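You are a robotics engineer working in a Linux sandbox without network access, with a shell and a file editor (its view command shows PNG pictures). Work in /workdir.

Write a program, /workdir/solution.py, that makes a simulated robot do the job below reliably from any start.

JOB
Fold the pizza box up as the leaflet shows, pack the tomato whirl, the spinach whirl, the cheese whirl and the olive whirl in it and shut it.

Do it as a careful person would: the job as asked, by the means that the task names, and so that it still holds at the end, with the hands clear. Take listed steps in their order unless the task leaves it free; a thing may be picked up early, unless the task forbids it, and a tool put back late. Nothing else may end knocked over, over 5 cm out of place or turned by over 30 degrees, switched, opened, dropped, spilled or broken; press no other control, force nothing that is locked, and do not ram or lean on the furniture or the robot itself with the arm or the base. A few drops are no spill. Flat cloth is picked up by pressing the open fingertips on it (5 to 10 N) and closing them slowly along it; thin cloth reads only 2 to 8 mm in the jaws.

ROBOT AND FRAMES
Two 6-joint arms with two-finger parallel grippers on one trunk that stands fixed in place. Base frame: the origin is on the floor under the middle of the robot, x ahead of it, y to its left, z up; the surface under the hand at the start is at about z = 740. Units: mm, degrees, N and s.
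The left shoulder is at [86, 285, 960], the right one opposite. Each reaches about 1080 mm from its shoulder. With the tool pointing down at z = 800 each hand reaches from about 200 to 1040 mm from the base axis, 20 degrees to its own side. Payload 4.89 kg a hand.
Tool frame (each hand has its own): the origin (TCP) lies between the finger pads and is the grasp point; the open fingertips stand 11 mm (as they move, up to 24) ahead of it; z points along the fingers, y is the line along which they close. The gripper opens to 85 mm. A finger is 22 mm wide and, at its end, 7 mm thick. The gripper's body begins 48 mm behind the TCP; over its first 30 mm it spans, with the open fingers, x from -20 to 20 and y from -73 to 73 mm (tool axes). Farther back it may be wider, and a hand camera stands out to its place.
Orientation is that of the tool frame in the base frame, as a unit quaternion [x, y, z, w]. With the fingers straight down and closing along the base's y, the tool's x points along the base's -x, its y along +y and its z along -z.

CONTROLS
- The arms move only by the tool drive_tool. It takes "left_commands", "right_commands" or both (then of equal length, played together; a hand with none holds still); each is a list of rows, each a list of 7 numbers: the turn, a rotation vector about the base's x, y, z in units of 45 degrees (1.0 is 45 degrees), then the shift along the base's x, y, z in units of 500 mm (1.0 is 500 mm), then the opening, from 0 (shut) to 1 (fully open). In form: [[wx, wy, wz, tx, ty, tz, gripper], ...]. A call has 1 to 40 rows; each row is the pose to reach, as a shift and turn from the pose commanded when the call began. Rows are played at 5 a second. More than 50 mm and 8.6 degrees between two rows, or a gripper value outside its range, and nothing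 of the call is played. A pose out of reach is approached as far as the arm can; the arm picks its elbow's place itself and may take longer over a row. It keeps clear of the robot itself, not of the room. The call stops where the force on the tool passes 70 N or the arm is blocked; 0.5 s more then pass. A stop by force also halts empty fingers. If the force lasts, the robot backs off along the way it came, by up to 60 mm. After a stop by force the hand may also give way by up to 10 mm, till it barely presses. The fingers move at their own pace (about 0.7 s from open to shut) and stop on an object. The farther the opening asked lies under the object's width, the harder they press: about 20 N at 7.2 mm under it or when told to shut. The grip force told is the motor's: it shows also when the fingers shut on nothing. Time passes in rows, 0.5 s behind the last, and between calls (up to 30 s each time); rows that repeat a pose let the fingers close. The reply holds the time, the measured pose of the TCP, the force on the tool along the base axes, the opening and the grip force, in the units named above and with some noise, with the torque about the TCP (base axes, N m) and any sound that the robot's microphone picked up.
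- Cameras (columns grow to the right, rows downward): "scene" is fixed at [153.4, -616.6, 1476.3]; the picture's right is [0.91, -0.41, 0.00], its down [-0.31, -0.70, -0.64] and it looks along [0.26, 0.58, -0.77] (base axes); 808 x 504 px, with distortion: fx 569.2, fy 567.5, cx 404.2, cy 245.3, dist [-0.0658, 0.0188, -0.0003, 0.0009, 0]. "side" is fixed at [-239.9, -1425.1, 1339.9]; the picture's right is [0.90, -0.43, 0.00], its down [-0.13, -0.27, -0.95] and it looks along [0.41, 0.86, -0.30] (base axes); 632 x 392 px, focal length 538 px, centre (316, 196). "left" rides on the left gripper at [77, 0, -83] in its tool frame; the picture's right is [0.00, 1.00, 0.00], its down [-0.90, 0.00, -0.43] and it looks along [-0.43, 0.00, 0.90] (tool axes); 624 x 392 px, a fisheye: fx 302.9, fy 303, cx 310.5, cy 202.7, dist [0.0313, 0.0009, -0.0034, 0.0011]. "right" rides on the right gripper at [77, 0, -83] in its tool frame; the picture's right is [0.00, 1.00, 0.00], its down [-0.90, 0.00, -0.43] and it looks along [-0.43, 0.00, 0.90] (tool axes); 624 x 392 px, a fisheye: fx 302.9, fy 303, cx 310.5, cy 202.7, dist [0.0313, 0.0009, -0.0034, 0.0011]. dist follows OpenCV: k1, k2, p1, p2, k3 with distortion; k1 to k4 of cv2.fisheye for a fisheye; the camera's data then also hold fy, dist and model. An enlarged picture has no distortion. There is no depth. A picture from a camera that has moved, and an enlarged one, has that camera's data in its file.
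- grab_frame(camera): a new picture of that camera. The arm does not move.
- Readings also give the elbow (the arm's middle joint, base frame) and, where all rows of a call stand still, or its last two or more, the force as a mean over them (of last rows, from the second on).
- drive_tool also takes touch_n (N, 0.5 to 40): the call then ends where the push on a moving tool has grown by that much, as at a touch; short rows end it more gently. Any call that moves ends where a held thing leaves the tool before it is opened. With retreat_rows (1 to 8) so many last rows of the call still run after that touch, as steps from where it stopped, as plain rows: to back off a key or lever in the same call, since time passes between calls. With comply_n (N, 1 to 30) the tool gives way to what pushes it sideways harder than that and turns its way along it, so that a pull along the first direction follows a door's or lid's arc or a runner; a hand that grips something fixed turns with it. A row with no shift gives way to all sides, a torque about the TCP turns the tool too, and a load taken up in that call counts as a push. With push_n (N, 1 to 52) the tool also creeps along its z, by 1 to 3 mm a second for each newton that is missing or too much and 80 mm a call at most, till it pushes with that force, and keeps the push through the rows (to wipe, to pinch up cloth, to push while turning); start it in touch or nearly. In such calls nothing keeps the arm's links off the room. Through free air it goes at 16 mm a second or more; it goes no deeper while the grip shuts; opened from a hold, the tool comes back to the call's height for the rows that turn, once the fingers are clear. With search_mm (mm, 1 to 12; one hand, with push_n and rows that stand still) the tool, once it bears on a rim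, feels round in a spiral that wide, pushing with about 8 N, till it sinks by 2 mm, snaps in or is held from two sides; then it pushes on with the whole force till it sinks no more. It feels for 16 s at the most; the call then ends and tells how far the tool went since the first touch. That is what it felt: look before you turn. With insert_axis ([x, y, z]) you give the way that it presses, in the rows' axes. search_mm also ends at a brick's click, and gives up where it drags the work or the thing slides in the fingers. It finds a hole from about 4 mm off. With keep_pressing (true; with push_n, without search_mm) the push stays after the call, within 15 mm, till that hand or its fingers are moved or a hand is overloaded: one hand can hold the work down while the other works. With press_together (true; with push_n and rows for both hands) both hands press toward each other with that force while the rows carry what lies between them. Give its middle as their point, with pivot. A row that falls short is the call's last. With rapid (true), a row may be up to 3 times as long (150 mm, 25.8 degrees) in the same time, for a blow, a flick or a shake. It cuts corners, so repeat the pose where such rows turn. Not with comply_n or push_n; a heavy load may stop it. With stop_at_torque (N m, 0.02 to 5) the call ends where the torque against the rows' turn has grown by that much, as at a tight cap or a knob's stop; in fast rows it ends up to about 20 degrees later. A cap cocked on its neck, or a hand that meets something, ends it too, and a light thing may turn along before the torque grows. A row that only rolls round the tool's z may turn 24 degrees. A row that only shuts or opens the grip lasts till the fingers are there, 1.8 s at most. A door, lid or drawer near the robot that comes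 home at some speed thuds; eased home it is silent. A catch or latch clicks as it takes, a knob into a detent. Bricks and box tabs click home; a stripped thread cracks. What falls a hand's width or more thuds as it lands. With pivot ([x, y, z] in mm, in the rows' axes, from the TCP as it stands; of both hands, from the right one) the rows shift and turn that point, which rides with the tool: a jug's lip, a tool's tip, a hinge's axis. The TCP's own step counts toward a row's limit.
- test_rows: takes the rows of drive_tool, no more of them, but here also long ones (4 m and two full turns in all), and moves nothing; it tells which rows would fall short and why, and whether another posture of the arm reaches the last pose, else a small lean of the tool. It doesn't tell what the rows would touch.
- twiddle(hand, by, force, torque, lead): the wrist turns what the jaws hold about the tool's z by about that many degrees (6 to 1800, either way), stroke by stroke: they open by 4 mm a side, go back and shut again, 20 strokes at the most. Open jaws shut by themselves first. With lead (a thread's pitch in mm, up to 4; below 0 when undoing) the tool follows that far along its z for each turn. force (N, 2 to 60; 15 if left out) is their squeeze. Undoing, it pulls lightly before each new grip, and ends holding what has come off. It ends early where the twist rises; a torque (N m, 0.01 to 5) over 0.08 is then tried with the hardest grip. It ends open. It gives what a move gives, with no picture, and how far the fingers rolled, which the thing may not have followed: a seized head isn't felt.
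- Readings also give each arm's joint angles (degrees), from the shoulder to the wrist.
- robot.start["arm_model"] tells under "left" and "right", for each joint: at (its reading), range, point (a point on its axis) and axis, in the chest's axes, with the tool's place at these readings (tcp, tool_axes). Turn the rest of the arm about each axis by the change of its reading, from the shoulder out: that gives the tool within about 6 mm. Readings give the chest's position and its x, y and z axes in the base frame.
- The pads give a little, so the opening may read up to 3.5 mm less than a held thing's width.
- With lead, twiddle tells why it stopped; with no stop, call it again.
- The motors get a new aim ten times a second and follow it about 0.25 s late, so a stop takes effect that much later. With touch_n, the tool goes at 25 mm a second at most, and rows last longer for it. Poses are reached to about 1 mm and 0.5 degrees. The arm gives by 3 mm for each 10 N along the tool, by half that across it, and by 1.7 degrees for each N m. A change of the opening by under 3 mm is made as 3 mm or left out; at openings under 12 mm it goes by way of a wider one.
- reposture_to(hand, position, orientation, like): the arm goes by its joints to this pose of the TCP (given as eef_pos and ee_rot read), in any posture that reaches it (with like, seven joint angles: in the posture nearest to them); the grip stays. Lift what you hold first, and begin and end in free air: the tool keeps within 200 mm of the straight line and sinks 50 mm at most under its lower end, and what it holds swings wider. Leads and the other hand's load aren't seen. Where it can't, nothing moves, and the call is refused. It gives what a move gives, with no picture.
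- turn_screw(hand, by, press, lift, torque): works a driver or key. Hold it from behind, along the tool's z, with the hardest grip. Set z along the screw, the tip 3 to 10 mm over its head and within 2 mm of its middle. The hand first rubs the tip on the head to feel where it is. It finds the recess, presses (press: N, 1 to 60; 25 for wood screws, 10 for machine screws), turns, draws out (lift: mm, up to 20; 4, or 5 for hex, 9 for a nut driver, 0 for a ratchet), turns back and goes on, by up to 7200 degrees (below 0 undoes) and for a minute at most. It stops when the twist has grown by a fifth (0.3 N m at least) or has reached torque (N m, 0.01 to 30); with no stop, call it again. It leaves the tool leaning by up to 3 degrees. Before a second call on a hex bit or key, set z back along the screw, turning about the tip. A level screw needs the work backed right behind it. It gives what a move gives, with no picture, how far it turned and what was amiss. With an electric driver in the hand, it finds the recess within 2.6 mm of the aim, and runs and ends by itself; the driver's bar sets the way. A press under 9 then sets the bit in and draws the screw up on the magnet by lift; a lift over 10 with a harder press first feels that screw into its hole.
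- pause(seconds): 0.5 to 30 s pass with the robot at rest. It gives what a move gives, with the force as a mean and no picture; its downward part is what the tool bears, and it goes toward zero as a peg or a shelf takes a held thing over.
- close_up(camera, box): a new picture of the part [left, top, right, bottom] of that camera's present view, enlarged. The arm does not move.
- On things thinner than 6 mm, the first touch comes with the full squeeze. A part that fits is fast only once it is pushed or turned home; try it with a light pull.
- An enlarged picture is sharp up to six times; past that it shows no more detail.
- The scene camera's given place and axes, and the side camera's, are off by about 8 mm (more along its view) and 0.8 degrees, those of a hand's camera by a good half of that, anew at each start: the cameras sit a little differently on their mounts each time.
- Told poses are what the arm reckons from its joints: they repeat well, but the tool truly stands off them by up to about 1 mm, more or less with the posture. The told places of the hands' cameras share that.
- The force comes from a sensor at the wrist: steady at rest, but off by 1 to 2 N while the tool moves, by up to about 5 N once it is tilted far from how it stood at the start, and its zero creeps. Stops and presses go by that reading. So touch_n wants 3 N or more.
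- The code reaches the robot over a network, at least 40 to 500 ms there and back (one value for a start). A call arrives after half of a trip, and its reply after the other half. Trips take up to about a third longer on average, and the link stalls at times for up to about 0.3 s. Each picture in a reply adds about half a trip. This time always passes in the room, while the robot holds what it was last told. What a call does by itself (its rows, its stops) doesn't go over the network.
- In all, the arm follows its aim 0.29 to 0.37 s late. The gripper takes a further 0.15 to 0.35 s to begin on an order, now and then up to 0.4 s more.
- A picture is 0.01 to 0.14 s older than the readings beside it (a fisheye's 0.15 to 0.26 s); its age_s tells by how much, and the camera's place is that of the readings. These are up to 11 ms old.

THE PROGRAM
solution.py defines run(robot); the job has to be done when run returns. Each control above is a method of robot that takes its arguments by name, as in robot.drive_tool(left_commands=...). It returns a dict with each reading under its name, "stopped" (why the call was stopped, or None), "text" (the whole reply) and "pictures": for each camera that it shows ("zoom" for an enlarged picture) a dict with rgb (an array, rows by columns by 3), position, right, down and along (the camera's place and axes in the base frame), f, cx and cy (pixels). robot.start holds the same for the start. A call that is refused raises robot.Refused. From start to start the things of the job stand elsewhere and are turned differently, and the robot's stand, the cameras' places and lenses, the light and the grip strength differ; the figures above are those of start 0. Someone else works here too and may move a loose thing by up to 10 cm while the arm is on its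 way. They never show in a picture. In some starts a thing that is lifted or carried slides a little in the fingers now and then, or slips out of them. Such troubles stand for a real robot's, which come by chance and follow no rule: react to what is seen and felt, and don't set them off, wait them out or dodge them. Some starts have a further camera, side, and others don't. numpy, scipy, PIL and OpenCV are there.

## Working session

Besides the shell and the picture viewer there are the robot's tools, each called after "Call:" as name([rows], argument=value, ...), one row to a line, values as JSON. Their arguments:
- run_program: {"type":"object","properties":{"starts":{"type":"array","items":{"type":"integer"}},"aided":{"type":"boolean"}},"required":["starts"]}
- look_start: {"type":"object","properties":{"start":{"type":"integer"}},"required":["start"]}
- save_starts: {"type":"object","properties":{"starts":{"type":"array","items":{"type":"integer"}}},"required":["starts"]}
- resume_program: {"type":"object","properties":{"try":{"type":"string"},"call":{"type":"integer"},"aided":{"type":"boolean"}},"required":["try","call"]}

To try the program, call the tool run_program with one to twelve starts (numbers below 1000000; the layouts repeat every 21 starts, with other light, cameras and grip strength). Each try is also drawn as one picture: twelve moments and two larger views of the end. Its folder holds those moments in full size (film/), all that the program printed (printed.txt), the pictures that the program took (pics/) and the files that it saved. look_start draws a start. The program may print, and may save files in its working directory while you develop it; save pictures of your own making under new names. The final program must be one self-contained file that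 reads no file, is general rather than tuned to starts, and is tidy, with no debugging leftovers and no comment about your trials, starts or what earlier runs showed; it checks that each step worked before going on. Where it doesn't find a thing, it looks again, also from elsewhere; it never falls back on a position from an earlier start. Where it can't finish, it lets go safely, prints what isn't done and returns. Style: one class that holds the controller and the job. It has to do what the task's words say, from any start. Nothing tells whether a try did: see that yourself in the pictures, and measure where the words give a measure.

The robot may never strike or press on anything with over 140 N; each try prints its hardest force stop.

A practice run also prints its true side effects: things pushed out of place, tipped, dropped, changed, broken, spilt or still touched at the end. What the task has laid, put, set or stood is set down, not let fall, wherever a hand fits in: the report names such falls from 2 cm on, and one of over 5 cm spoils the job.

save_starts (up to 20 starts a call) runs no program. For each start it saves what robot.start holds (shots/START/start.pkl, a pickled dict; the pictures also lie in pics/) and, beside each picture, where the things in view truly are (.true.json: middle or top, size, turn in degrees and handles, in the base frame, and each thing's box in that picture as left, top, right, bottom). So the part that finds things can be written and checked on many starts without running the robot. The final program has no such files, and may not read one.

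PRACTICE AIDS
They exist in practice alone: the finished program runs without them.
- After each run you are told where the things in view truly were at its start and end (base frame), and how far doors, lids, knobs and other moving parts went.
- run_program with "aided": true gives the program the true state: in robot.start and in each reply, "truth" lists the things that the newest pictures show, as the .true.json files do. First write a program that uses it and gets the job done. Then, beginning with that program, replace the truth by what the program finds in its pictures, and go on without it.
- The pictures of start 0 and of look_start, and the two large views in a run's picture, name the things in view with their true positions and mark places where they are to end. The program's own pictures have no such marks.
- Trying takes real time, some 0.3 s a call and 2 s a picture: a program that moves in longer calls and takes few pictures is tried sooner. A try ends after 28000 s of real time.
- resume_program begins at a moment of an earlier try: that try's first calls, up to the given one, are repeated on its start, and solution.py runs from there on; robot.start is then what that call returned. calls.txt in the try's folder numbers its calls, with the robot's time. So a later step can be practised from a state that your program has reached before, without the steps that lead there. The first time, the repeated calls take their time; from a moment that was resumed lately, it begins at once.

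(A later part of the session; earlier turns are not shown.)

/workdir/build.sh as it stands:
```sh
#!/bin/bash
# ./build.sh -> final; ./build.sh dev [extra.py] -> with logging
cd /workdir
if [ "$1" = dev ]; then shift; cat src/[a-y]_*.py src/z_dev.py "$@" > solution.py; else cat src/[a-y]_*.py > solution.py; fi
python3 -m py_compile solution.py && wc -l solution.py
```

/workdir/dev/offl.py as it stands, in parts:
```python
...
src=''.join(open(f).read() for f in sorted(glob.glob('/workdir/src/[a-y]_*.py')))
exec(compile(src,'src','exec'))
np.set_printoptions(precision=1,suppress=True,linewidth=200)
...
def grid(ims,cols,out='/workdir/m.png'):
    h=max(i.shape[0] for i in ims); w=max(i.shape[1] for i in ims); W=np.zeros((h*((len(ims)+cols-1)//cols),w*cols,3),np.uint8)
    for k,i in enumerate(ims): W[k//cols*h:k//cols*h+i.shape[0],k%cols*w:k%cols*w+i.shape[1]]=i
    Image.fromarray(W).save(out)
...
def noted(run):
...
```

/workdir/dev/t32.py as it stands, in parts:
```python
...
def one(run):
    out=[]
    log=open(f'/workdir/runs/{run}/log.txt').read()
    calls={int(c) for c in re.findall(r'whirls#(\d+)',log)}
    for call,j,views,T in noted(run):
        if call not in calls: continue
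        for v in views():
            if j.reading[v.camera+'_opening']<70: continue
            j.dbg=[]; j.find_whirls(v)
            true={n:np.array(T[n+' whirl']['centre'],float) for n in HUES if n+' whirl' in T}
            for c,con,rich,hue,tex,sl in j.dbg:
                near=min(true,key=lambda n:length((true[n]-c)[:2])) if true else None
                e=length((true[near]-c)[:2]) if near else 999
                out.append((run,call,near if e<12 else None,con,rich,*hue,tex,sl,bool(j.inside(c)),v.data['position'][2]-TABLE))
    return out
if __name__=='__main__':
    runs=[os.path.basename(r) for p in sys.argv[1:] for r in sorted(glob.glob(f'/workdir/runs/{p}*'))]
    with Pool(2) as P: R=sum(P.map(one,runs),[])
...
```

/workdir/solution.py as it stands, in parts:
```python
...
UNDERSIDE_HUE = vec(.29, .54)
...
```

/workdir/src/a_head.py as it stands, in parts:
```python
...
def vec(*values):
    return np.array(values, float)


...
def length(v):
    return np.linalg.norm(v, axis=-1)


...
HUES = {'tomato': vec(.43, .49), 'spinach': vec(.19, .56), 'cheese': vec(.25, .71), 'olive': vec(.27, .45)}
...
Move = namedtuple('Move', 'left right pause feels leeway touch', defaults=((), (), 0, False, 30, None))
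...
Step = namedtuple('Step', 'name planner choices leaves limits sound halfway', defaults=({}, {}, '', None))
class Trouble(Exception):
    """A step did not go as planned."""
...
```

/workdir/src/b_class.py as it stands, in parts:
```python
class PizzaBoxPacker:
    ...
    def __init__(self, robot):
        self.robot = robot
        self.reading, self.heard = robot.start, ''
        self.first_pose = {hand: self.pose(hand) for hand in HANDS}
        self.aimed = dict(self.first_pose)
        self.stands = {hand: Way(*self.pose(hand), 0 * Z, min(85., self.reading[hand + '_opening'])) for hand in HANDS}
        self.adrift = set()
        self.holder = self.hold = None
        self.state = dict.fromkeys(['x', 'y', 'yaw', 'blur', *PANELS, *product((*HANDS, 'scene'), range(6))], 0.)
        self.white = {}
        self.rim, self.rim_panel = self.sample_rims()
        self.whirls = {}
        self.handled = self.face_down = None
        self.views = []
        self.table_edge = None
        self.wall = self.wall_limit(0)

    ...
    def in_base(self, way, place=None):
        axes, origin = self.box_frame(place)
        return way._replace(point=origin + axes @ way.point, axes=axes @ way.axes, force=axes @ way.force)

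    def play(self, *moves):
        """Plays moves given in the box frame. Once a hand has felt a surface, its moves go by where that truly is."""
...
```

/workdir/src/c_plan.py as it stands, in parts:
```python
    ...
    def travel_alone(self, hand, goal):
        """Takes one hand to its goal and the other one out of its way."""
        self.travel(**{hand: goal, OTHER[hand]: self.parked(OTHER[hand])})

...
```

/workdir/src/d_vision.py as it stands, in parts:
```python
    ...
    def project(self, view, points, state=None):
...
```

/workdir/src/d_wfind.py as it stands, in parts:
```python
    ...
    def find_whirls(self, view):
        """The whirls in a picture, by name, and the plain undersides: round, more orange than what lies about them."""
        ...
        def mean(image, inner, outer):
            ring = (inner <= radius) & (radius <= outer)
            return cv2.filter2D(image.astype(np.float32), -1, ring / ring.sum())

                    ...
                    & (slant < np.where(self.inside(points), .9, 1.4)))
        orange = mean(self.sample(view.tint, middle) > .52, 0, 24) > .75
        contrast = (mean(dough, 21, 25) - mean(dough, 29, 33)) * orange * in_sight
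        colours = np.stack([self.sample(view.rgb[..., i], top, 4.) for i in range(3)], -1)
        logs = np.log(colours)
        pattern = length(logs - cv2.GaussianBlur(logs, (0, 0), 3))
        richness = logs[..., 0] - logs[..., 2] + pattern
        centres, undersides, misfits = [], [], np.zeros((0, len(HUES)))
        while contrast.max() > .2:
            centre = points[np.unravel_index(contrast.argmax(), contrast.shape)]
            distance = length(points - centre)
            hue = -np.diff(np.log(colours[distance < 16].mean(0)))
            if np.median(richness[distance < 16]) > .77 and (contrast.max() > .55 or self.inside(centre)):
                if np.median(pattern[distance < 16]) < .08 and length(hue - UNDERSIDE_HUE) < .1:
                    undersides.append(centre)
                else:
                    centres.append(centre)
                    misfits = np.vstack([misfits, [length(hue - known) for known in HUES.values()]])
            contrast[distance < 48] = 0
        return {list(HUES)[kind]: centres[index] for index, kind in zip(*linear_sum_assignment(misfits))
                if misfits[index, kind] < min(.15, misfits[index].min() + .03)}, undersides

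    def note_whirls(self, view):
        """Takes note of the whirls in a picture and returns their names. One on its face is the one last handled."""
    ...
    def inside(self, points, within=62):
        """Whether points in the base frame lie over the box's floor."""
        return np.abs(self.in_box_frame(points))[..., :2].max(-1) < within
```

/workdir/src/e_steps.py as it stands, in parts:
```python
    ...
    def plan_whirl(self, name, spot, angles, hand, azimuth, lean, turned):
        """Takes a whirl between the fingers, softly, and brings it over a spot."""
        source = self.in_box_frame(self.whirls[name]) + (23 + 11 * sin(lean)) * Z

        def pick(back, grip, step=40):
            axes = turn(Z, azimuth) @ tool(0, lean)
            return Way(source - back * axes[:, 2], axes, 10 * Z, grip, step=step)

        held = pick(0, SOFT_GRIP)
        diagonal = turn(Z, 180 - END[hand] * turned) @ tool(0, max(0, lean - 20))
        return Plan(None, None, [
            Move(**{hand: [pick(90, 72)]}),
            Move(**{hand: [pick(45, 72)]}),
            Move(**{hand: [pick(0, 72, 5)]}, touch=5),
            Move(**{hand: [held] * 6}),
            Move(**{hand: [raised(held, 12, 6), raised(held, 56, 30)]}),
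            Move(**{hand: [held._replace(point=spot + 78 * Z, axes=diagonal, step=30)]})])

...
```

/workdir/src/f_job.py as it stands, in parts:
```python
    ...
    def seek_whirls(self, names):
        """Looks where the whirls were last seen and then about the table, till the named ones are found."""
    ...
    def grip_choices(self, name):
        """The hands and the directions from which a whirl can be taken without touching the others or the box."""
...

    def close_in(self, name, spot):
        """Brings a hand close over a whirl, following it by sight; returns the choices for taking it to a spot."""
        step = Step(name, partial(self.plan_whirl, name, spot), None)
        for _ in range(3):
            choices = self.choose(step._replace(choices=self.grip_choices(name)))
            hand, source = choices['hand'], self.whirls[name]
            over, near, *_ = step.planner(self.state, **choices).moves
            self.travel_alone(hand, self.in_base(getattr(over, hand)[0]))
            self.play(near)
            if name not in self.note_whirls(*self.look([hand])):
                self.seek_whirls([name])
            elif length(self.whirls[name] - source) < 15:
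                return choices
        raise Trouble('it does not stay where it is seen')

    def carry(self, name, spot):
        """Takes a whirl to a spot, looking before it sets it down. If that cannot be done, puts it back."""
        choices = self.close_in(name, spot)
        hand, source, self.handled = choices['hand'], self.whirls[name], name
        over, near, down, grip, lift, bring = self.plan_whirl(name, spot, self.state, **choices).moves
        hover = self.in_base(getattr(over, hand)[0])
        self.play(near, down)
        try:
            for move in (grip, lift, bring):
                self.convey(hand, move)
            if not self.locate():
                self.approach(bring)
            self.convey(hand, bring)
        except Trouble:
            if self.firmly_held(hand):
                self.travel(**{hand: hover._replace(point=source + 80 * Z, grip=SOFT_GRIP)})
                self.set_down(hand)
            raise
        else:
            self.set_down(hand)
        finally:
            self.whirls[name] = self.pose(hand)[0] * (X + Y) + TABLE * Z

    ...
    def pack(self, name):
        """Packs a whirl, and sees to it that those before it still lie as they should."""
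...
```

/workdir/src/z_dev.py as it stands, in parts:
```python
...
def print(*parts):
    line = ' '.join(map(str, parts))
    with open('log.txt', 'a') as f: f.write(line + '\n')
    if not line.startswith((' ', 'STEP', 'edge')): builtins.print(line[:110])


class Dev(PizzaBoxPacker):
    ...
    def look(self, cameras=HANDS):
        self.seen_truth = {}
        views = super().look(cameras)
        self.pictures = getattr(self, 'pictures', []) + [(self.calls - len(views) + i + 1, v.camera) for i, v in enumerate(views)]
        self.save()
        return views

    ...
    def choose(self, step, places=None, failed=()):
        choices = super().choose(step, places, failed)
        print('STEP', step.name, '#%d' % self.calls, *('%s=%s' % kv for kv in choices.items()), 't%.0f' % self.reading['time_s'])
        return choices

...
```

```bash
cd /workdir && cut -c1-170 runs/078_start438/log.txt | head -32; grep -n "STEP tomato" -A12 runs/065_start438/log.txt | cut -c1-170
```

```text
STEP tomato #225 hand=left azimuth=180 lean=10 turned=45 t0
  #228 l [0.6 0.5 0. ] [-0.5  1.2  1.2] o72.8 g0.0  [ 0.9  1.1 -0. ]
 whirls#229 spinach [ 0.9 -2.5] tomato [ 23.9 -16.5] olive [-0.1 -0.5] cheese [11.4  6. ]
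  #230 l [ 0.2  0.7 -0.7] [-0.4  1.   1.3] o72.8 g0.0  [ 0.9  1.1 -0. ]
   >> stopped in row 10 (left hand): the force on the tool changed by as much as was asked; the commanded pose now lies on the row's line, as far along as the tool got
  #231 l [-1.   0.7  7.8] [0.  0.7 0.6] o72.8 g0.6  [ 0.9  1.1 -0. ]
tomato whirl: stopped in row 10 (left hand): the force on the tool changed by as much as was asked; the commanded pose now lies on the row's line, as far along as the too
 fit#235 0.96 [719.   58.9   1.2] err [ 0.2 -0.3 -0.1] fw=89/89 wt=91/90 iw=90/89 bw=40/40 lid=10/? fla=92/? fs=90/89 ffe=84/90 fbe=94/96 fw=56/? ns=90/89 nfe=84/90 nbe=9
 whirls#235 cheese [ 3.5 -1.2]
 whirls#237 cheese [ 0.2 -1.6] olive [ 0.7 -0.6] tomato [ 1.7 -0.6] spinach [ 1.7 -2.6]
STEP tomato #237 hand=left azimuth=180 lean=5 turned=45 t550
  #239 l [ 0.3 -0.2  0.4] [-0.6  0.5  1.3] o72.4 g0.0  [ 0.2 -0.4  0.1]
 whirls#240 cheese [-0.2 -0.5] olive [-1.2 -1. ] tomato [-0.2 -1. ]
  #241 l [ 0.2 -0.3  0.3] [-0.8  0.6  1. ] o72.4 g0.0  [ 0.2 -0.4  0.1]
  #242 l [ 0.7 -0.2  0.4] [-1.   1.2  0.9] o72.4 g0.1  [ 0.2 -0.4  0.1]
  #243 l [ 0.7 -0.3  0.9] [-1.2  1.1  2.7] o49.1 g2.1  [ 0.2 -0.4  0.1]
  #245 l [-0.1 -0.5  0.1] [-0.5  1.  -0.4] o49.1 g2.1  [ 0.2 -0.4  0.1]
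  #247 l [ 0.  -0.5  0. ] [-1.   1.4 -0.1] o49.1 g1.2 bw=40 fbe=96 fw=52 ns=89 nbe=93 [ 0.2 -0.3 -0.1]
 fit#250 0.94 [720.3  60.8   1. ] err [ 1.5  1.6 -0.4] fw=91/89 wt=91/90 iw=90/89 bw=38/40 lid=12/? fla=92/? fs=92/89 ffe=83/90 fbe=94/96 fw=56/52 ns=88/89 nfe=84/? nbe=9
  #251 l [-0.  -0.2  0.1] [-1.   0.7  0.1] o49.1 g2.0  [ 1.5  1.6 -0.4]
 fit#257 0.97 [720.5  59.2   0.8] err [ 1.7 -0.  -0.5] fw=90/89 wt=90/90 iw=90/89 bw=38/40 lid=13/? fla=92/? fs=93/89 ffe=84/90 fbe=94/96 fw=57/? ns=88/89 nfe=85/90 nbe=9
 whirls#257 cheese [ 1.4 -0.8] tomato [-0.1 -1.3]
--- flipping on purpose
STEP spinach #257 hand=left azimuth=180 lean=10 turned=45 t580
  #259 l [-0.  -0.7  0. ] [-0.6  0.8  0.9] o72.1 g0.0  [ 1.7 -0.1 -0.4]
 whirls#260 spinach [-1.4 -1.3]
  #261 l [ 0.2 -0.4  0.2] [-0.3  1.3  0.9] o72.1 g0.0  [ 1.7 -0.1 -0.4]
  #262 l [-0.1  0.3  0.3] [-0.4  0.8  0.8] o72.1 g0.2  [ 1.7 -0.1 -0.4]
  #263 l [-0.1  0.3  0.9] [-0.5  0.8  2.7] o49.1 g2.7  [ 1.7 -0.1 -0.4]
  #265 l [-0.   0.3  0.5] [-0.3 -0.4  0. ] o48.8 g2.3  [ 1.7 -0.1 -0.4]
  #267 l [-0.1 -0.2  0.4] [-0.3  0.6 -0.1] o48.8 g1.9 fbe=96 ns=89 nbe=93 [ 1.7  0.  -0.5]
 fit#270 0.92 [720.6  61.7   1.4] err [1.9 2.6 0.1] fw=91/89 wt=90/90 iw=90/89 bw=36/? lid=14/? fla=92/? fs=91/89 ffe=84/90 fbe=94/96 fw=57/? ns=87/89 nfe=85/90 nbe=91/93
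147:STEP tomato #225 hand=left azimuth=180 lean=10 turned=45 t526
148-  #228 l [-0.1  0.9 -0.9] [0.  0.8 2. ] o72.8 g0.1  [ 1.4  0.5 -0.4]
149- whirls#229 tomato [ 21.9 -15. ] spinach [ 0.4 -2.5] olive [-0.6 -0.5] cheese [10.9  4.5]
150-  #230 l [ 0.3  0.3 -1.2] [-0.1  0.9  1.3] o72.8 g0.0 fbe=96 [ 1.4  0.5 -0.4]
151-   >> stopped in row 10 (left hand): the force on the tool changed by as much as was asked; the commanded pose now lies on the row's line, as far along as the tool go
152-  #231 l [-0.9 -0.1  8.2] [-0.3  1.2  2. ] o72.8 g0.3  [ 1.4  0.5 -0.4]
153-tomato whirl: stopped in row 10 (left hand): the force on the tool changed by as much as was asked; the commanded pose now lies on the row's line, as far along as the
154- fit#235 0.97 [718.5  59.2   1.3] err [ 0.3 -0.6 -0.1] fw=90/89 wt=91/90 iw=90/89 bw=39/40 lid=11/? fla=93/? fs=90/89 ffe=84/90 fbe=94/96 fw=56/? ns=90/89 nfe=84/90 n
155- whirls#235 cheese [ 1.4 -0.1]
156- whirls#237 cheese [ 1.2 -0.4] olive [ 0.2 -0.9] tomato [ 1.2 -0.9] spinach [ 1.2 -2.9]
157:STEP tomato #237 hand=left azimuth=180 lean=5 turned=45 t551
158-  #239 l [ 0.   0.1 -0.2] [-0.3  1.2  0.8] o72.4 g0.1  [ 0.2 -0.6 -0.3]
159- whirls#240 cheese [-1.7 -0.3] olive [-1.2 -0.8] tomato [-0.2 -0.8]
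160-  #241 l [0.2 0.3 0. ] [-0.6  1.2  0.7] o72.4 g0.0  [ 0.2 -0.6 -0.3]
161-  #242 l [0.  0.1 0.1] [-0.4  1.   0.6] o72.4 g0.0  [ 0.2 -0.6 -0.3]
162-  #243 l [0.  0.  0.6] [-0.7  0.9  1.9] o49.1 g2.0  [ 0.2 -0.6 -0.3]
163-  #245 l [-0.2 -0.1  0.1] [0.2 1.  0.3] o49.1 g1.4  [ 0.2 -0.6 -0.3]
164-  #247 l [-0.2  0.3 -0.1] [-1.2  1.1  0.3] o49.1 g2.0 bw=40 fbe=96 fw=52 ns=89 nbe=93 [ 0.3 -0.6 -0.1]
165- fit#250 0.95 [719.9  60.7   1.1] err [ 1.7  0.9 -0.3] fw=91/89 wt=91/90 iw=90/89 bw=38/40 lid=12/? fla=93/? fs=92/89 ffe=84/90 fbe=94/96 fw=56/52 ns=88/89 nfe=84/? n
166-  #251 l [ 0.3  0.3 -0.3] [-1.3  1.2 -0.3] o49.1 g1.8  [ 1.7  0.9 -0.3]
167- fit#257 0.97 [719.8  59.4   0.9] err [ 1.6 -0.4 -0.4] fw=90/89 wt=90/90 iw=90/89 bw=38/40 lid=12/? fla=92/? fs=92/89 ffe=84/90 fbe=94/96 fw=57/? ns=88/89 nfe=85/90 n
168- whirls#257 cheese [ 1.9 -0.1] tomato [-0.1 -1.6]
169-STEP spinach #257 hand=left azimuth=180 lean=10 turned=45 t581
```

```bash
cd /workdir && head -5 runs/065_start438/log.txt | cut -c1-200; ls runs/078_start438/pics | head -12; python3 - <<'E'
import re,glob,numpy as np
for f in sorted(glob.glob('/workdir/runs/06[35]_*/log.txt')+glob.glob('/workdir/runs/059_*/log.txt')):
    L=open(f).read().split('\n'); step=None
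    first=[l for l in L if l.startswith(' whirls')][:3]
    for i,l in enumerate(L):
        if l.startswith(' whirls'):
            for n,a,b in re.findall(r'(\w+) \[\s*(-?[\d.]+)\s+(-?[\d.]+)\s*\]',l):
                e=np.hypot(float(a),float(b))
                tgt = i>=2 and L[i-2].startswith('STEP '+n)
                if 6<e<200 and (tgt or i<6): print(f.split('/')[-2],l.split()[0],n,a,b,'TARGET' if tgt else 'first')
E
```

```text
 fit#9 0.99 [810.3  61.8 -13.7] err [ 1.   0.1 -0.1]  t20
 whirls#11 cheese [ 0.8 -0.5] olive [-0.2 -1. ] tomato [-0.7 -1. ] spinach [ 0.8 -1.5]
edge [  0.  631.8] wall 579 place [726.8  61.8  -4. ] mounts [ 7.4 -3.7  0.6  0.1 -0.2 -0.1] [-2.1  0.2  7.3 -0.6 -0.   0.4]
STEP drag #11 across=-30 left_swing=0 right_swing=0 t29
 fit#14 0.82 [809.8  63.6 -13.6] err [0.6 1.7 0.1]  t41
267_right.json
267_right.png
271_left.json
271_left.png
276_left.json
276_left.png
277_right.json
277_right.png
280_left.json
280_left.png
283_left.json
283_left.png
059_start4 whirls#266 spinach 131.3 54.7 TARGET
059_start4 whirls#275 spinach 129.5 50.8 TARGET
059_start4 whirls#282 spinach 130.1 51.6 TARGET
059_start5 whirls#283 spinach -1.5 -6.1 TARGET
063_start13 whirls#11 olive 10.2 -8.8 first
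065_start423 whirls#274 tomato -1.7 -6.2 TARGET
065_start426 whirls#304 olive -8.5 0.6 TARGET
065_start428 whirls#250 spinach -28.7 -2. TARGET
065_start438 whirls#229 tomato 21.9 -15. TARGET
```

```bash
cd /workdir && grep -n "whirls#250" -B3 -A6 runs/065_start428/log.txt | cut -c1-170; cat > dev/t36.py <<'E'
exec(open('/workdir/dev/offl.py').read())
ims=[]
for run,want in (('065_start438',229),('065_start428',250),('065_start426',304),('065_start423',274)):
    for call,j,views,T in noted(run):
        if call!=want: continue
        v=views()[-1]; found,_=j.find_whirls(v)
        im=cv2.resize(v.data['rgb'],None,fx=1,fy=1).astype(np.float32); im=np.clip(im*(220/np.percentile(im,97)),0,255); im[...,2]+=50*(1-v.seen); im=np.clip(im,0,255).astype(np.uint8)
        for n,p in found.items(): cv2.circle(im,tuple(j.project(v,p+33*Z).astype(int)),3,(255,0,0),-1); print(run,n,p, j.whirls[n])
        for n in HUES:
            if n+' whirl' in T: cv2.circle(im,tuple(j.project(v,vec(*T[n+' whirl']['centre'])+11*Z).astype(int)),2,(0,255,0),-1)
        ims.append(im)
grid(ims,2)
E
python3 dev/t36.py
```

```text
169- whirls#247 tomato [-1.4 -1.6]
170-STEP spinach #247 hand=left azimuth=200 lean=15 turned=45 t570
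171-  #249 l [ 0.  -0.3 -0.3] [-0.9  0.4 -0.5] o72.3 g0.1  
172: whirls#250 olive [-2.2 -0.5] spinach [-28.7  -2. ]
173-STEP spinach #250 hand=left azimuth=200 lean=20 turned=45 t576
174-  #252 l [0.7 0.  0. ] [ 0.1  0.3 -0.5] o72.3 g0.2  
175- whirls#253 olive [-2.4 -0.9] spinach [-0.4 -1.9] cheese [ -3.9 -11.4]
176-STEP spinach #253 hand=left azimuth=200 lean=20 turned=45 t580
177-  #255 l [ 0.5 -0.3  0.2] [ 0.1  0.2 -1.2] o72.3 g0.2  
178- whirls#256 cheese [-2.7 -0. ] spinach [-3.7 -2.5]
065_start438 tomato [974.9 297.  740. ] [978.3 295.  740. ]
065_start438 spinach [988.4 379.5 740. ] [988.8 380.5 740. ]
065_start438 olive [898.4 391.5 740. ] [898.8 391.  740. ]
065_start438 cheese [899.9 310.5 740. ] [889.8 305.5 740. ]
065_start428 olive [752.8 459.5 740. ] [751.7 458.9 740. ]
065_start428 spinach [772.3 548.  740. ] [737.8 546.7 740. ]
065_start426 olive [721.5 287.6 740. ] [661.7 307.5 740. ]
065_start423 tomato [688.3  74.8 740. ] [686.7  77.2 740. ]
```

View /workdir/m.png

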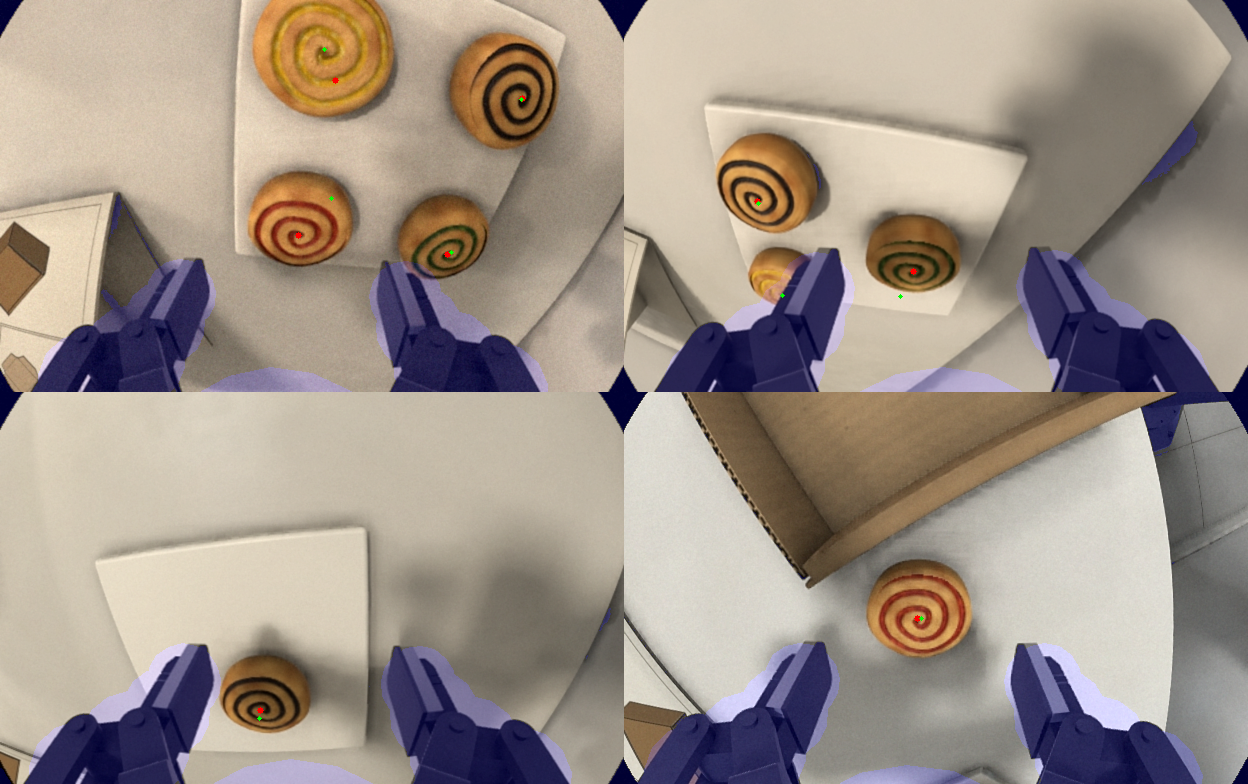

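```bash
cd /workdir && python3 - <<'E'
def sub(f,a,b):
    s=open(f).read(); assert s.count(a)==1,(f,a,s.count(a)); open(f,'w').write(s.replace(a,b))
s=open('src/f_job.py').read()
a=s.index('    def close_in(self, name, spot):'); b=s.index('    def carry(self, name, spot):')
s=s[:a]+'''    def close_in(self, name, spot):
        """Brings a hand close over a whirl till two looks agree; returns the choices for taking it to a spot."""
        planner = partial(self.plan_whirl, name, spot)
        for _ in range(4):
            choices = self.choose(Step(name, planner, self.grip_choices(name)))
            hand, plan = choices['hand'], partial(planner, self.state, **choices)
            self.travel_alone(hand, self.in_base(getattr(plan().moves[0], hand)[0]))
            for leeway in (15, 5):
                source = self.whirls[name]
                self.play(plan().moves[1])
                if name not in self.note_whirls(*self.look([hand])):
                    self.seek_whirls([name])
                    break
                if length(self.whirls[name] - source) > leeway:
                    break
            else:
                return choices
        raise Trouble('it does not stay where it is seen')

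'''+s[b:]
open('src/f_job.py','w').write(s)
sub('src/e_steps.py','''Move(**{hand: [pick(0, 72, 5)]}, touch=5),''','''Move(**{hand: [pick(22, 72, 5), pick(0, 72, 2.5)]}, touch=4),''')
E
cat > dev/k21.py <<'E'
def go_on(job):
    for n in HUES: job.pack(n)
E
./res.sh dev/k21.py 065_start438:225 065_start428:226 065_start424:252 063_start10:225
```

```text
1546 solution.py
```

Call:
resume_program(try="065_start438", call=225, aided=true)

```text
start 438: the program ran to its end; ended at 712 s after 124 calls; force stops 0; side effects: none; picture: runs/079_start438/film.png
truly, at the start (base frame, mm): pizza box middle [809.0, 62.0, 741.0], turned 166.0 degrees; tomato whirl middle [979.0, 296.0, 761.0], turned -96.0 degrees; pizza box inside top [809.0, 60.0, 743.0], turned 166.0 degrees; spinach whirl middle [988.0, 382.0, 761.0], turned -26.0 degrees; cheese whirl middle [889.0, 306.0, 761.0], turned 44.0 degrees; olive whirl middle [899.0, 392.0, 761.0], turned 114.0 degrees; pizza box right back ear middle [681.0, -21.0, 741.0], turned to 0.0 degrees (shut 90.0, open 0.0); pizza box right lid wing middle [665.0, -129.0, 741.0], turned to 0.0 degrees (shut 90.0, open 0.0); pizza box right side middle [707.0, 86.0, 741.0], turned to 0.0 degrees (shut 90.0, open 0.0); pizza box back wall middle [784.0, -46.0, 741.0], turned to -0.0 degrees (shut 90.0, open 0.0); pizza box lid middle [759.0, -149.0, 741.0], turned to 0.0 degrees (shut 90.0, open 0.0); pizza box lid flap middle [735.0, -247.0, 741.0], turned to 0.0 degrees (shut 90.0, open 0.0); pizza box right front ear middle [733.0, 196.0, 741.0], turned to -0.0 degrees (shut 90.0, open 0.0); pizza box left lid wing middle [851.0, -174.0, 741.0], turned to 0.0 degrees (shut 90.0, open 0.0); pizza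 box left back ear middle [886.0, -70.0, 741.0], turned to 0.0 degrees (shut 90.0, open 0.0); pizza box front wall middle [835.0, 169.0, 741.0], turned to -0.0 degrees (shut 90.0, open 0.0)
truly, at the end (base frame, mm): pizza box middle [718.0, 60.0, 741.0], turned -179.0 degrees; tomato whirl middle [753.0, 27.0, 754.0], turned -142.0 degrees; pizza box inside top [718.0, 58.0, 743.0], turned -179.0 degrees; spinach whirl middle [688.0, 23.0, 754.0], turned -71.0 degrees; cheese whirl middle [757.0, 87.0, 754.0], turned 1.0 degrees; olive whirl middle [688.0, 90.0, 754.0], turned 68.0 degrees; pizza box wall top middle [716.0, 143.0, 790.0], turned to 89.7 degrees (shut 90.0, open 0.0); pizza box right side middle [637.0, 58.0, 766.0], turned to 89.2 degrees (shut 90.0, open 0.0); pizza box inner wall middle [716.0, 139.0, 766.0], turned to 89.4 degrees (shut 90.0, open 0.0); pizza box front wall middle [716.0, 146.0, 766.0], turned to 89.4 degrees (shut 90.0, open 0.0); pizza box left side middle [800.0, 62.0, 766.0], turned to 89.2 degrees (shut 90.0, open 0.0); pizza box right back ear middle [665.0, -23.0, 766.0], turned to 93.2 degrees (shut 90.0, open 0.0); pizza box left back ear middle [775.0, -19.0, 766.0], turned to 96.0 degrees (shut 90.0, open 0.0); pizza box back wall middle [721.0, -45.0, 757.0], turned to 40.0 degrees (shut 90.0, open 0.0); pizza box right lid wing middle [636.0, -108.0, 848.0], turned to 59.0 degrees (shut 90.0, open 0.0); pizza box lid middle [723.0, -116.0, 835.0], turned to 9.9 degrees (shut 90.0, open 0.0)
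truly, parts that move: pizza box right back ear turns from 90 (shut) to 0 (open) degrees: 0 at the start, 0 to 93.2 on the way, 93.2 at the end; pizza box right lid wing turns from 90 (shut) to 0 (open) degrees: 0 at the start, 0 to 59 on the way, 59 at the end; pizza box right side turns from 90 (shut) to 0 (open) degrees: 0 at the start, 0 to 89.2 on the way, 89.2 at the end; pizza box back wall turns from 90 (shut) to 0 (open) degrees: -0 at the start, -0 to 40 on the way, 40 at the end; pizza box lid turns from 90 (shut) to 0 (open) degrees: 0 at the start, 0 to 10.1 on the way, 9.9 at the end; pizza box lid flap turns from 90 (shut) to 0 (open) degrees: 0 at the start, 0 to 91.4 on the way, 91.4 at the end; pizza box right front ear turns from 90 (shut) to 0 (open) degrees: -0 at the start, -0 to 89.6 on the way, 89.6 at the end; pizza box left lid wing turns from 90 (shut) to 0 (open) degrees: 0 at the start, 0 to 52.4 on the way, 52.4 at the end
cheese whirl: it does not stay in the fingers
```

```bash
cd /workdir; cut -c1-150 runs/079_start438/log.txt | grep -v "fit#"
```

```text
STEP tomato #225 hand=left azimuth=180 lean=10 turned=45 t0
  #228 l [ 0.3  0.4 -0.1] [-0.9  0.8  1.6] o72.8 g0.1  [ 1.4  0.5 -0.4]
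 whirls#229 spinach [ 1.  -2.5] tomato [ 24.  -16.5] olive [ 0.  -0.5] cheese [11.5  1.5]
  #230 l [-0.   0.3 -1. ] [-0.7  0.6  1.8] o72.8 g0.1  [ 1.4  0.5 -0.4]
 whirls#231 tomato [-0.3 -1.1] spinach [ 0.7 -0.6] olive [-0.3 -0.1] cheese [9.7 1.9]
STEP tomato #231 hand=left azimuth=180 lean=5 turned=45 t538
  #233 l [ 0.2  0.4 -0.8] [-0.7  0.9  1.3] o72.8 g0.1  [ 1.4  0.5 -0.4]
 whirls#234 cheese [-1.1 -0.5] olive [-0.6 -1. ] tomato [-2.1 -0.5]
  #235 l [-0.1  0.6 -0.8] [-0.3  0.7  1.4] o72.8 g0.1  [ 1.4  0.5 -0.4]
 whirls#236 cheese [-0.2 -1.3] olive [ 0.3 -0.3] tomato [ 0.3 -1.3]
  #237 l [-0.   0.  -0.2] [-0.8  0.8  0.6] o72.8 g0.0  [ 1.4  0.5 -0.4]
  #238 l [-0.   0.2 -0.6] [-0.8  1.   0.9] o72.8 g0.1  [ 1.4  0.5 -0.4]
   >> stopped in row 6 (left hand): the held thing left the tool; the commanded pose is now the measured one
  #239 l [-0.2  0.3 -0.1] [-1.3  1.1  2.4] o49.1 g1.4  [ 1.4  0.5 -0.4]
  #241 l [-0.2  0.2 -0.1] [-1.2  1.   1. ] o49.1 g1.6  [ 1.4  0.5 -0.4]
  #243 l [ 0.   0.3 -0.1] [-0.4  1.1  0.2] o49.1 g1.2  [ 1.4  0.5 -0.4]
  #245 l [-0.6 -0.5 -0.1] [-0.6  1.5 -0.3] o49.1 g1.3 bw=40 lid=10 fw=52 ns=89 nbe=93 [ 1.5  0.5 -0.2]
  #249 l [-0.2  0.5 -0.5] [-1.   0.9  0.1] o49.1 g2.1  [ 2.   0.7 -0.3]
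 whirls#255 cheese [ 2.1 -0.4] tomato [ 0.1 -1.9]
STEP spinach #255 hand=left azimuth=180 lean=10 turned=45 t573
  #257 l [-0.3 -0.3  0.7] [-0.7  1.2  1.3] o72.1 g0.1  [ 1.9 -0.6 -0.7]
 whirls#258 spinach [-0.1 -2.5] olive [  0.4 -99.5]
  #259 l [-0.2 -0.1  0.6] [-0.5  0.9  0.9] o72.1 g0.1  [ 1.9 -0.6 -0.7]
 whirls#260 spinach [-1.1 -1.5] olive [  0.9 -95.5]
  #261 l [ 0.1 -0.8  0.5] [-0.5  0.8  1.3] o72.1 g0.0  [ 1.9 -0.6 -0.7]
  #262 l [-0.5 -0.4  0.5] [-0.4  0.6  1.2] o72.1 g0.2  [ 1.9 -0.6 -0.7]
  #263 l [-0.9 -0.5  1.2] [-0.4  1.   2.8] o48.8 g2.0  [ 1.9 -0.6 -0.7]
  #265 l [-0.5 -0.3 -0.2] [-0.5  0.8  1. ] o48.8 g2.2  [ 1.9 -0.6 -0.7]
  #267 l [-0.4 -0.2  0.3] [-0.7  1.1  0. ] o48.8 g2.3 bw=40 fbe=96 ns=89 nbe=93 [ 2.  -0.6 -0.5]
  #271 l [-0.1 -0.4  0.1] [-0.6  0.7  0. ] o48.8 g1.5  [ 2.   0.2 -0.3]
 whirls#277 cheese [4.1 1. ] tomato [ 0.6 -2. ] spinach [-0.4 -2.5]
STEP cheese #277 hand=left azimuth=120 lean=0 turned=45 t608
  #279 l [-0.8 -0.8  0.2] [-0.3  1.   1.1] o72.4 g0.1  [ 2.  -0.3 -0.6]
 whirls#280 olive [-1.  -2.1] cheese [ 0.  -0.1]
  #281 l [-0.3 -0.2  0.4] [-0.6  0.8  0.5] o72.4 g0.0  [ 2.  -0.3 -0.6]
 whirls#282 olive [-1.7 -1.4] cheese [-0.7 -0.9]
  #283 l [ 0.1 -0.3  0.2] [-0.7  1.4  1.1] o72.4 g0.0  [ 2.  -0.3 -0.6]
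  #284 l [-0.1 -0.7  0.1] [-1.3  1.1  1. ] o72.4 g0.1  [ 2.  -0.3 -0.6]
  #285 l [-0.1 -0.6  0.5] [-1.2  0.8  2.3] o49.1 g1.5  [ 2.  -0.3 -0.6]
  #287 l [-0.4 -0.3  0.2] [-1.1  0.9  0.5] o48.8 g1.0  [ 2.  -0.3 -0.6]
   >> stopped in row 6 (left hand): the held thing left the tool; the commanded pose is now the measured one
  #289 l [55.3 84.7  0.4] [-1.1  1.1 -0.2] o48.5 g0.0 bw=40 fw=52 nbe=93 [ 2.1 -0.3 -0.5]
cheese whirl: it does not stay in the fingers
 whirls#305 cheese [-8.  -6.3] tomato [-0.  -1.8] spinach [ 0.5 -2.3]
STEP cheese #305 hand=left azimuth=180 lean=0 turned=45 t645
  #307 l [-0.1  0.6  0.2] [-0.7  1.2  0.8] o72.4 g0.0  [ 2.1 -0.1 -0.4]
 whirls#308 cheese [-7.2 -1.4] olive [ 0.3 -1.9]
  #309 l [ 0.1  0.1 -0.3] [-0.7  0.9  0.7] o72.4 g0.0  [ 2.1 -0.1 -0.4]
 whirls#310 cheese [-6.2  0.2] olive [ 1.3 -0.3]
  #311 l [-0.   0.6 -0.4] [-0.9  0.5  0.4] o72.4 g0.1  [ 2.1 -0.1 -0.4]
  #312 l [-0.1  0.5 -0.5] [-1.4  0.7  1.1] o72.4 g0.0  [ 2.1 -0.1 -0.4]
  #313 l [-0.1  0.5 -0.1] [-1.   0.9  2.5] o49.1 g1.6  [ 2.1 -0.1 -0.4]
  #315 l [-0.4  0.8 -0.7] [-0.8  1.6 -0.2] o48.8 g1.9  [ 2.1 -0.1 -0.4]
  #317 l [-0.2  0.5 -0.2] [-0.9  0.7  0.2] o48.8 g1.1 lid=10 [ 2.1 -0.1 -0.4]
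  #321 l [ 0.2  0.1 -0.2] [-0.7  0.7  0.3] o48.8 g1.1  [ 2.5 -0.4 -0.2]
   >> stopped in row 13 (left hand): the force on the tool changed by as much as was asked; the commanded pose now lies on the row's line, as far alon
 whirls#327 cheese [ 0.7 -1.4] tomato [ 0.2 -1.4] spinach [ 0.7 -1.9]
STEP olive #327 hand=left azimuth=180 lean=0 turned=45 t677
  #329 l [0.2 0.4 0.1] [-1.   1.3  0.5] o72.1 g0.1  [ 2.2 -0.3 -0.5]
 whirls#330 olive [-1.5 -1.2]
  #331 l [0.4 0.1 0. ] [-1.   1.   0.5] o72.1 g0.1  [ 2.2 -0.3 -0.5]
 whirls#332 olive [-0.9 -0.9]
  #333 l [-0.2 -0.2  0. ] [-1.1  1.   0.5] o72.1 g0.0  [ 2.2 -0.3 -0.5]
  #334 l [ 0.3 -0.1 -0.4] [-0.9  1.2  1. ] o72.1 g0.1  [ 2.2 -0.3 -0.5]
  #335 l [ 0.3 -0.1 -0.1] [-0.4  0.5  2.1] o48.8 g2.6  [ 2.2 -0.3 -0.5]
  #337 l [ 0.  -0.2 -0.2] [-0.9  0.7  0.1] o48.8 g1.2  [ 2.2 -0.3 -0.5]
  #339 l [ 0.4 -0.5 -0.2] [-0.9  1.6 -0.1] o48.8 g1.5 bw=40 nbe=93 [ 2.3 -0.2 -0.5]
  #343 l [ 0.7  0.1 -0.2] [-0.8  1.7 -0.3] o48.8 g1.7  [ 2.3 -0.5 -0.3]
 whirls#349 cheese [ 1.4 -2. ] tomato [ 0.9 -2. ] spinach [-0.1 -2.5] olive [ 1.4 -2. ]
```

```bash
cd /workdir && cat > dev/t37.py <<'E'
exec(open('/workdir/dev/offl.py').read().replace("exec(compile(src,", "src=src.replace('            if np.median(richness[distance < 16]) > .77', '            self.dbg.append((centre, contrast.max(), np.median(richness[distance < 16]), hue, np.median(pattern[distance < 16]), slant[distance < 16].mean(), in_sight[distance < 2.5].all()))\\n            if np.median(richness[distance < 16]) > .77')\nexec(compile(src,"))
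import re
from multiprocessing import Pool
def one(run):
    out=[]
    log=open(f'/workdir/runs/{run}/log.txt').read()
    calls={int(c) for c in re.findall(r'whirls#(\d+)',log)}
    for call,j,views,T in noted(run):
        if call not in calls: continue
        for v in views():
            if j.reading[v.camera+'_opening']<70: continue
            j.dbg=[]; found,under=j.find_whirls(v)
            true={n:np.array(T[n+' whirl']['centre'],float) for n in HUES if n+' whirl' in T}
            for u in under: out.append((run,call,'UNDER',999,0,0,True,False))
            for n,p in found.items():
                d=[d for d in j.dbg if d[0] is p or np.allclose(d[0],p)][0]
                out.append((run,call,n,length((true[n]-p)[:2]) if n in true else 999,d[1],d[5],bool(d[6]),bool(j.inside(p))))
    return out
if __name__=='__main__':
    runs=[os.path.basename(r) for p in sys.argv[1:] for r in sorted(glob.glob(f'/workdir/runs/{p}*'))]
    with Pool(2) as P: R=sum(P.map(one,runs),[])
    print(len(R))
    for clear in (True,False):
        for ins in (False,True):
            e=np.array([r[3] for r in R if r[6]==clear and r[7]==ins]); print('clear',clear,'inside',ins,len(e),np.percentile(e,(50,90,99)) if len(e) else '', (e>7).sum())
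    for r in R:
        if r[3]>7 and r[6]: print(*[round(float(x),2) if isinstance(x,(float,np.floating)) else x for x in r])
E
time python3 dev/t37.py 063 065
```

```text
603
clear True inside False 320 [1.5 2.7 8.3] 5
clear True inside True 236 [2.  3.  3.8] 0
clear False inside False 46 [ 3.7 15.6 20.1] 14
clear False inside True 1 [29.4 29.4 29.4] 1
065_start421 292 spinach 7.4 0.95 0.68 True False
065_start426 304 olive 8.52 0.9 0.86 True False
065_start428 250 spinach 28.76 0.71 1.02 True False
065_start428 253 cheese 12.09 0.56 1.35 True False
065_start438 229 tomato 26.58 1.1 0.69 True False
real	0m49.124s
user	1m29.245s
sys	0m3.195s
```

```bash
cd /workdir && cat >> dev/t37.py <<'E'
    for r in R:
        if r[6]: continue
        L=open(f'/workdir/runs/{r[0]}/log.txt').read().split('\n'); i=[k for k,l in enumerate(L) if l.startswith(f' whirls#{r[1]}')][0]
        print('T' if L[i-2].startswith('STEP '+r[2]) else '-', r[0][9:],r[1],r[2],'%.0f c%.2f s%.2f'%r[3:6], end=' | ')
E
python3 dev/t37.py 063 065 059 | tail -1
```

```text
- 0 11 tomato 2 c0.77 s0.78 | - 10 229 olive 12 c0.71 s1.05 | - 10 249 cheese 3 c0.95 s1.21 | - 12 237 cheese 8 c0.80 s0.20 | - 12 257 olive 7 c0.72 s0.19 | - 13 11 olive 13 c0.78 s0.09 | - 13 220 cheese 5 c1.43 s0.23 | - 13 240 olive 8 c0.97 s0.25 | - 14 237 spinach 2 c1.32 s0.21 | - 14 254 spinach 18 c1.14 s1.18 | - 14 260 cheese 7 c0.75 s1.19 | - 16 230 spinach 2 c0.90 s0.98 | - 16 272 olive 3 c0.91 s0.98 | - 17 229 olive 1 c1.41 s0.49 | - 17 229 spinach 4 c1.30 s0.08 | - 17 274 olive 3 c1.26 s0.08 | - 2 229 spinach 2 c1.51 s0.18 | - 2 272 olive 3 c1.51 s0.18 | - 20 231 spinach 1 c1.58 s0.25 | - 20 248 olive 15 c0.99 s1.10 | - 20 251 cheese 5 c1.11 s1.31 | - 20 268 olive 17 c1.05 s1.12 | - 20 271 olive 3 c1.51 s0.25 | - 20 288 olive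 16 c1.07 s1.11 | - 6 252 cheese 6 c1.23 s0.14 | - 6 269 olive 20 c0.57 s1.17 | - 6 293 olive 20 c0.62 s1.18 | - 9 299 olive 2 c0.68 s0.96 | - 420 260 cheese 11 c0.87 s0.12 | - 421 245 cheese 13 c0.81 s0.12 | - 421 295 olive 3 c0.92 s1.40 | - 423 248 cheese 4 c0.67 s1.01 | - 424 256 spinach 4 c1.14 s0.34 | - 424 259 cheese 1 c0.79 s1.08 | - 425 232 cheese 3 c0.79 s1.02 | - 425 252 olive 2 c0.73 s1.01 | - 426 243 cheese 8 c1.22 s0.30 | - 426 264 cheese 1 c1.39 s0.61 | - 427 272 tomato 29 c0.80 s0.54 | - 427 275 olive 3 c0.83 s0.37 | - 428 230 spinach 2 c1.42 s0.50 | - 429 237 spinach 4 c0.66 s0.93 | - 429 277 olive 4 c0.64 s0.93 | - 431 254 olive 1 c1.15 s1.11 | - 435 223 spinach 1 c1.55 s0.28 | - 435 263 olive 2 c1.59 s0.29 | - 438 229 cheese 12 c0.76 s0.19 | - 0 11 tomato 4 c0.62 s0.77 | - 11 243 olive 10 c0.63 s1.05 | - 18 248 cheese 12 c0.77 s0.19 | - 2 248 spinach 4 c1.13 s0.17 | - 2 290 olive 5 c1.35 s0.17 | - 4 11 tomato 5 c0.76 s0.84 | - 4 246 spinach 8 c0.95 s0.37 | - 4 263 spinach 5 c0.98 s1.31 | - 5 257 cheese 1 c1.27 s1.10 | - 8 299 olive 9 c0.66 s0.11 | 
```

```bash
cd /workdir && python3 - <<'E'
s=open('src/d_wfind.py').read()
a=s.index('        while contrast.max() > .2:'); b=s.index('        return {list(HUES)[kind]')
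s=s[:a]+'''        while contrast.max() > .2:
            centre = points[np.unravel_index(contrast.argmax(), contrast.shape)]
            distance = length(points - centre)
            face, plain_to_see = distance < 16, in_sight[distance < 2.5].all()
            hue = -np.diff(np.log(colours[face].mean(0)))
            if plain_to_see and np.median(richness[face]) > .77 and (contrast.max() > .55 or self.inside(centre)):
                if np.median(pattern[face]) < .08 and length(hue - UNDERSIDE_HUE) < .1:
                    undersides.append(centre)
                else:
                    centres.append(centre)
                    misfits = np.vstack([misfits, [length(hue - known) for known in HUES.values()]])
            contrast[distance < 48] = 0
'''.replace('plain_to_see','whole')+s[b:]
open('src/d_wfind.py','w').write(s)
E
./build.sh; awk 'length>120{print FILENAME": "FNR}' solution.py; python3 -m pyflakes solution.py 2>&1 | head; cp solution.py snap/final_080.py; cp -r src snap/src_080
```

```text
1414 solution.py
python3.13: No module named pyflakes
```

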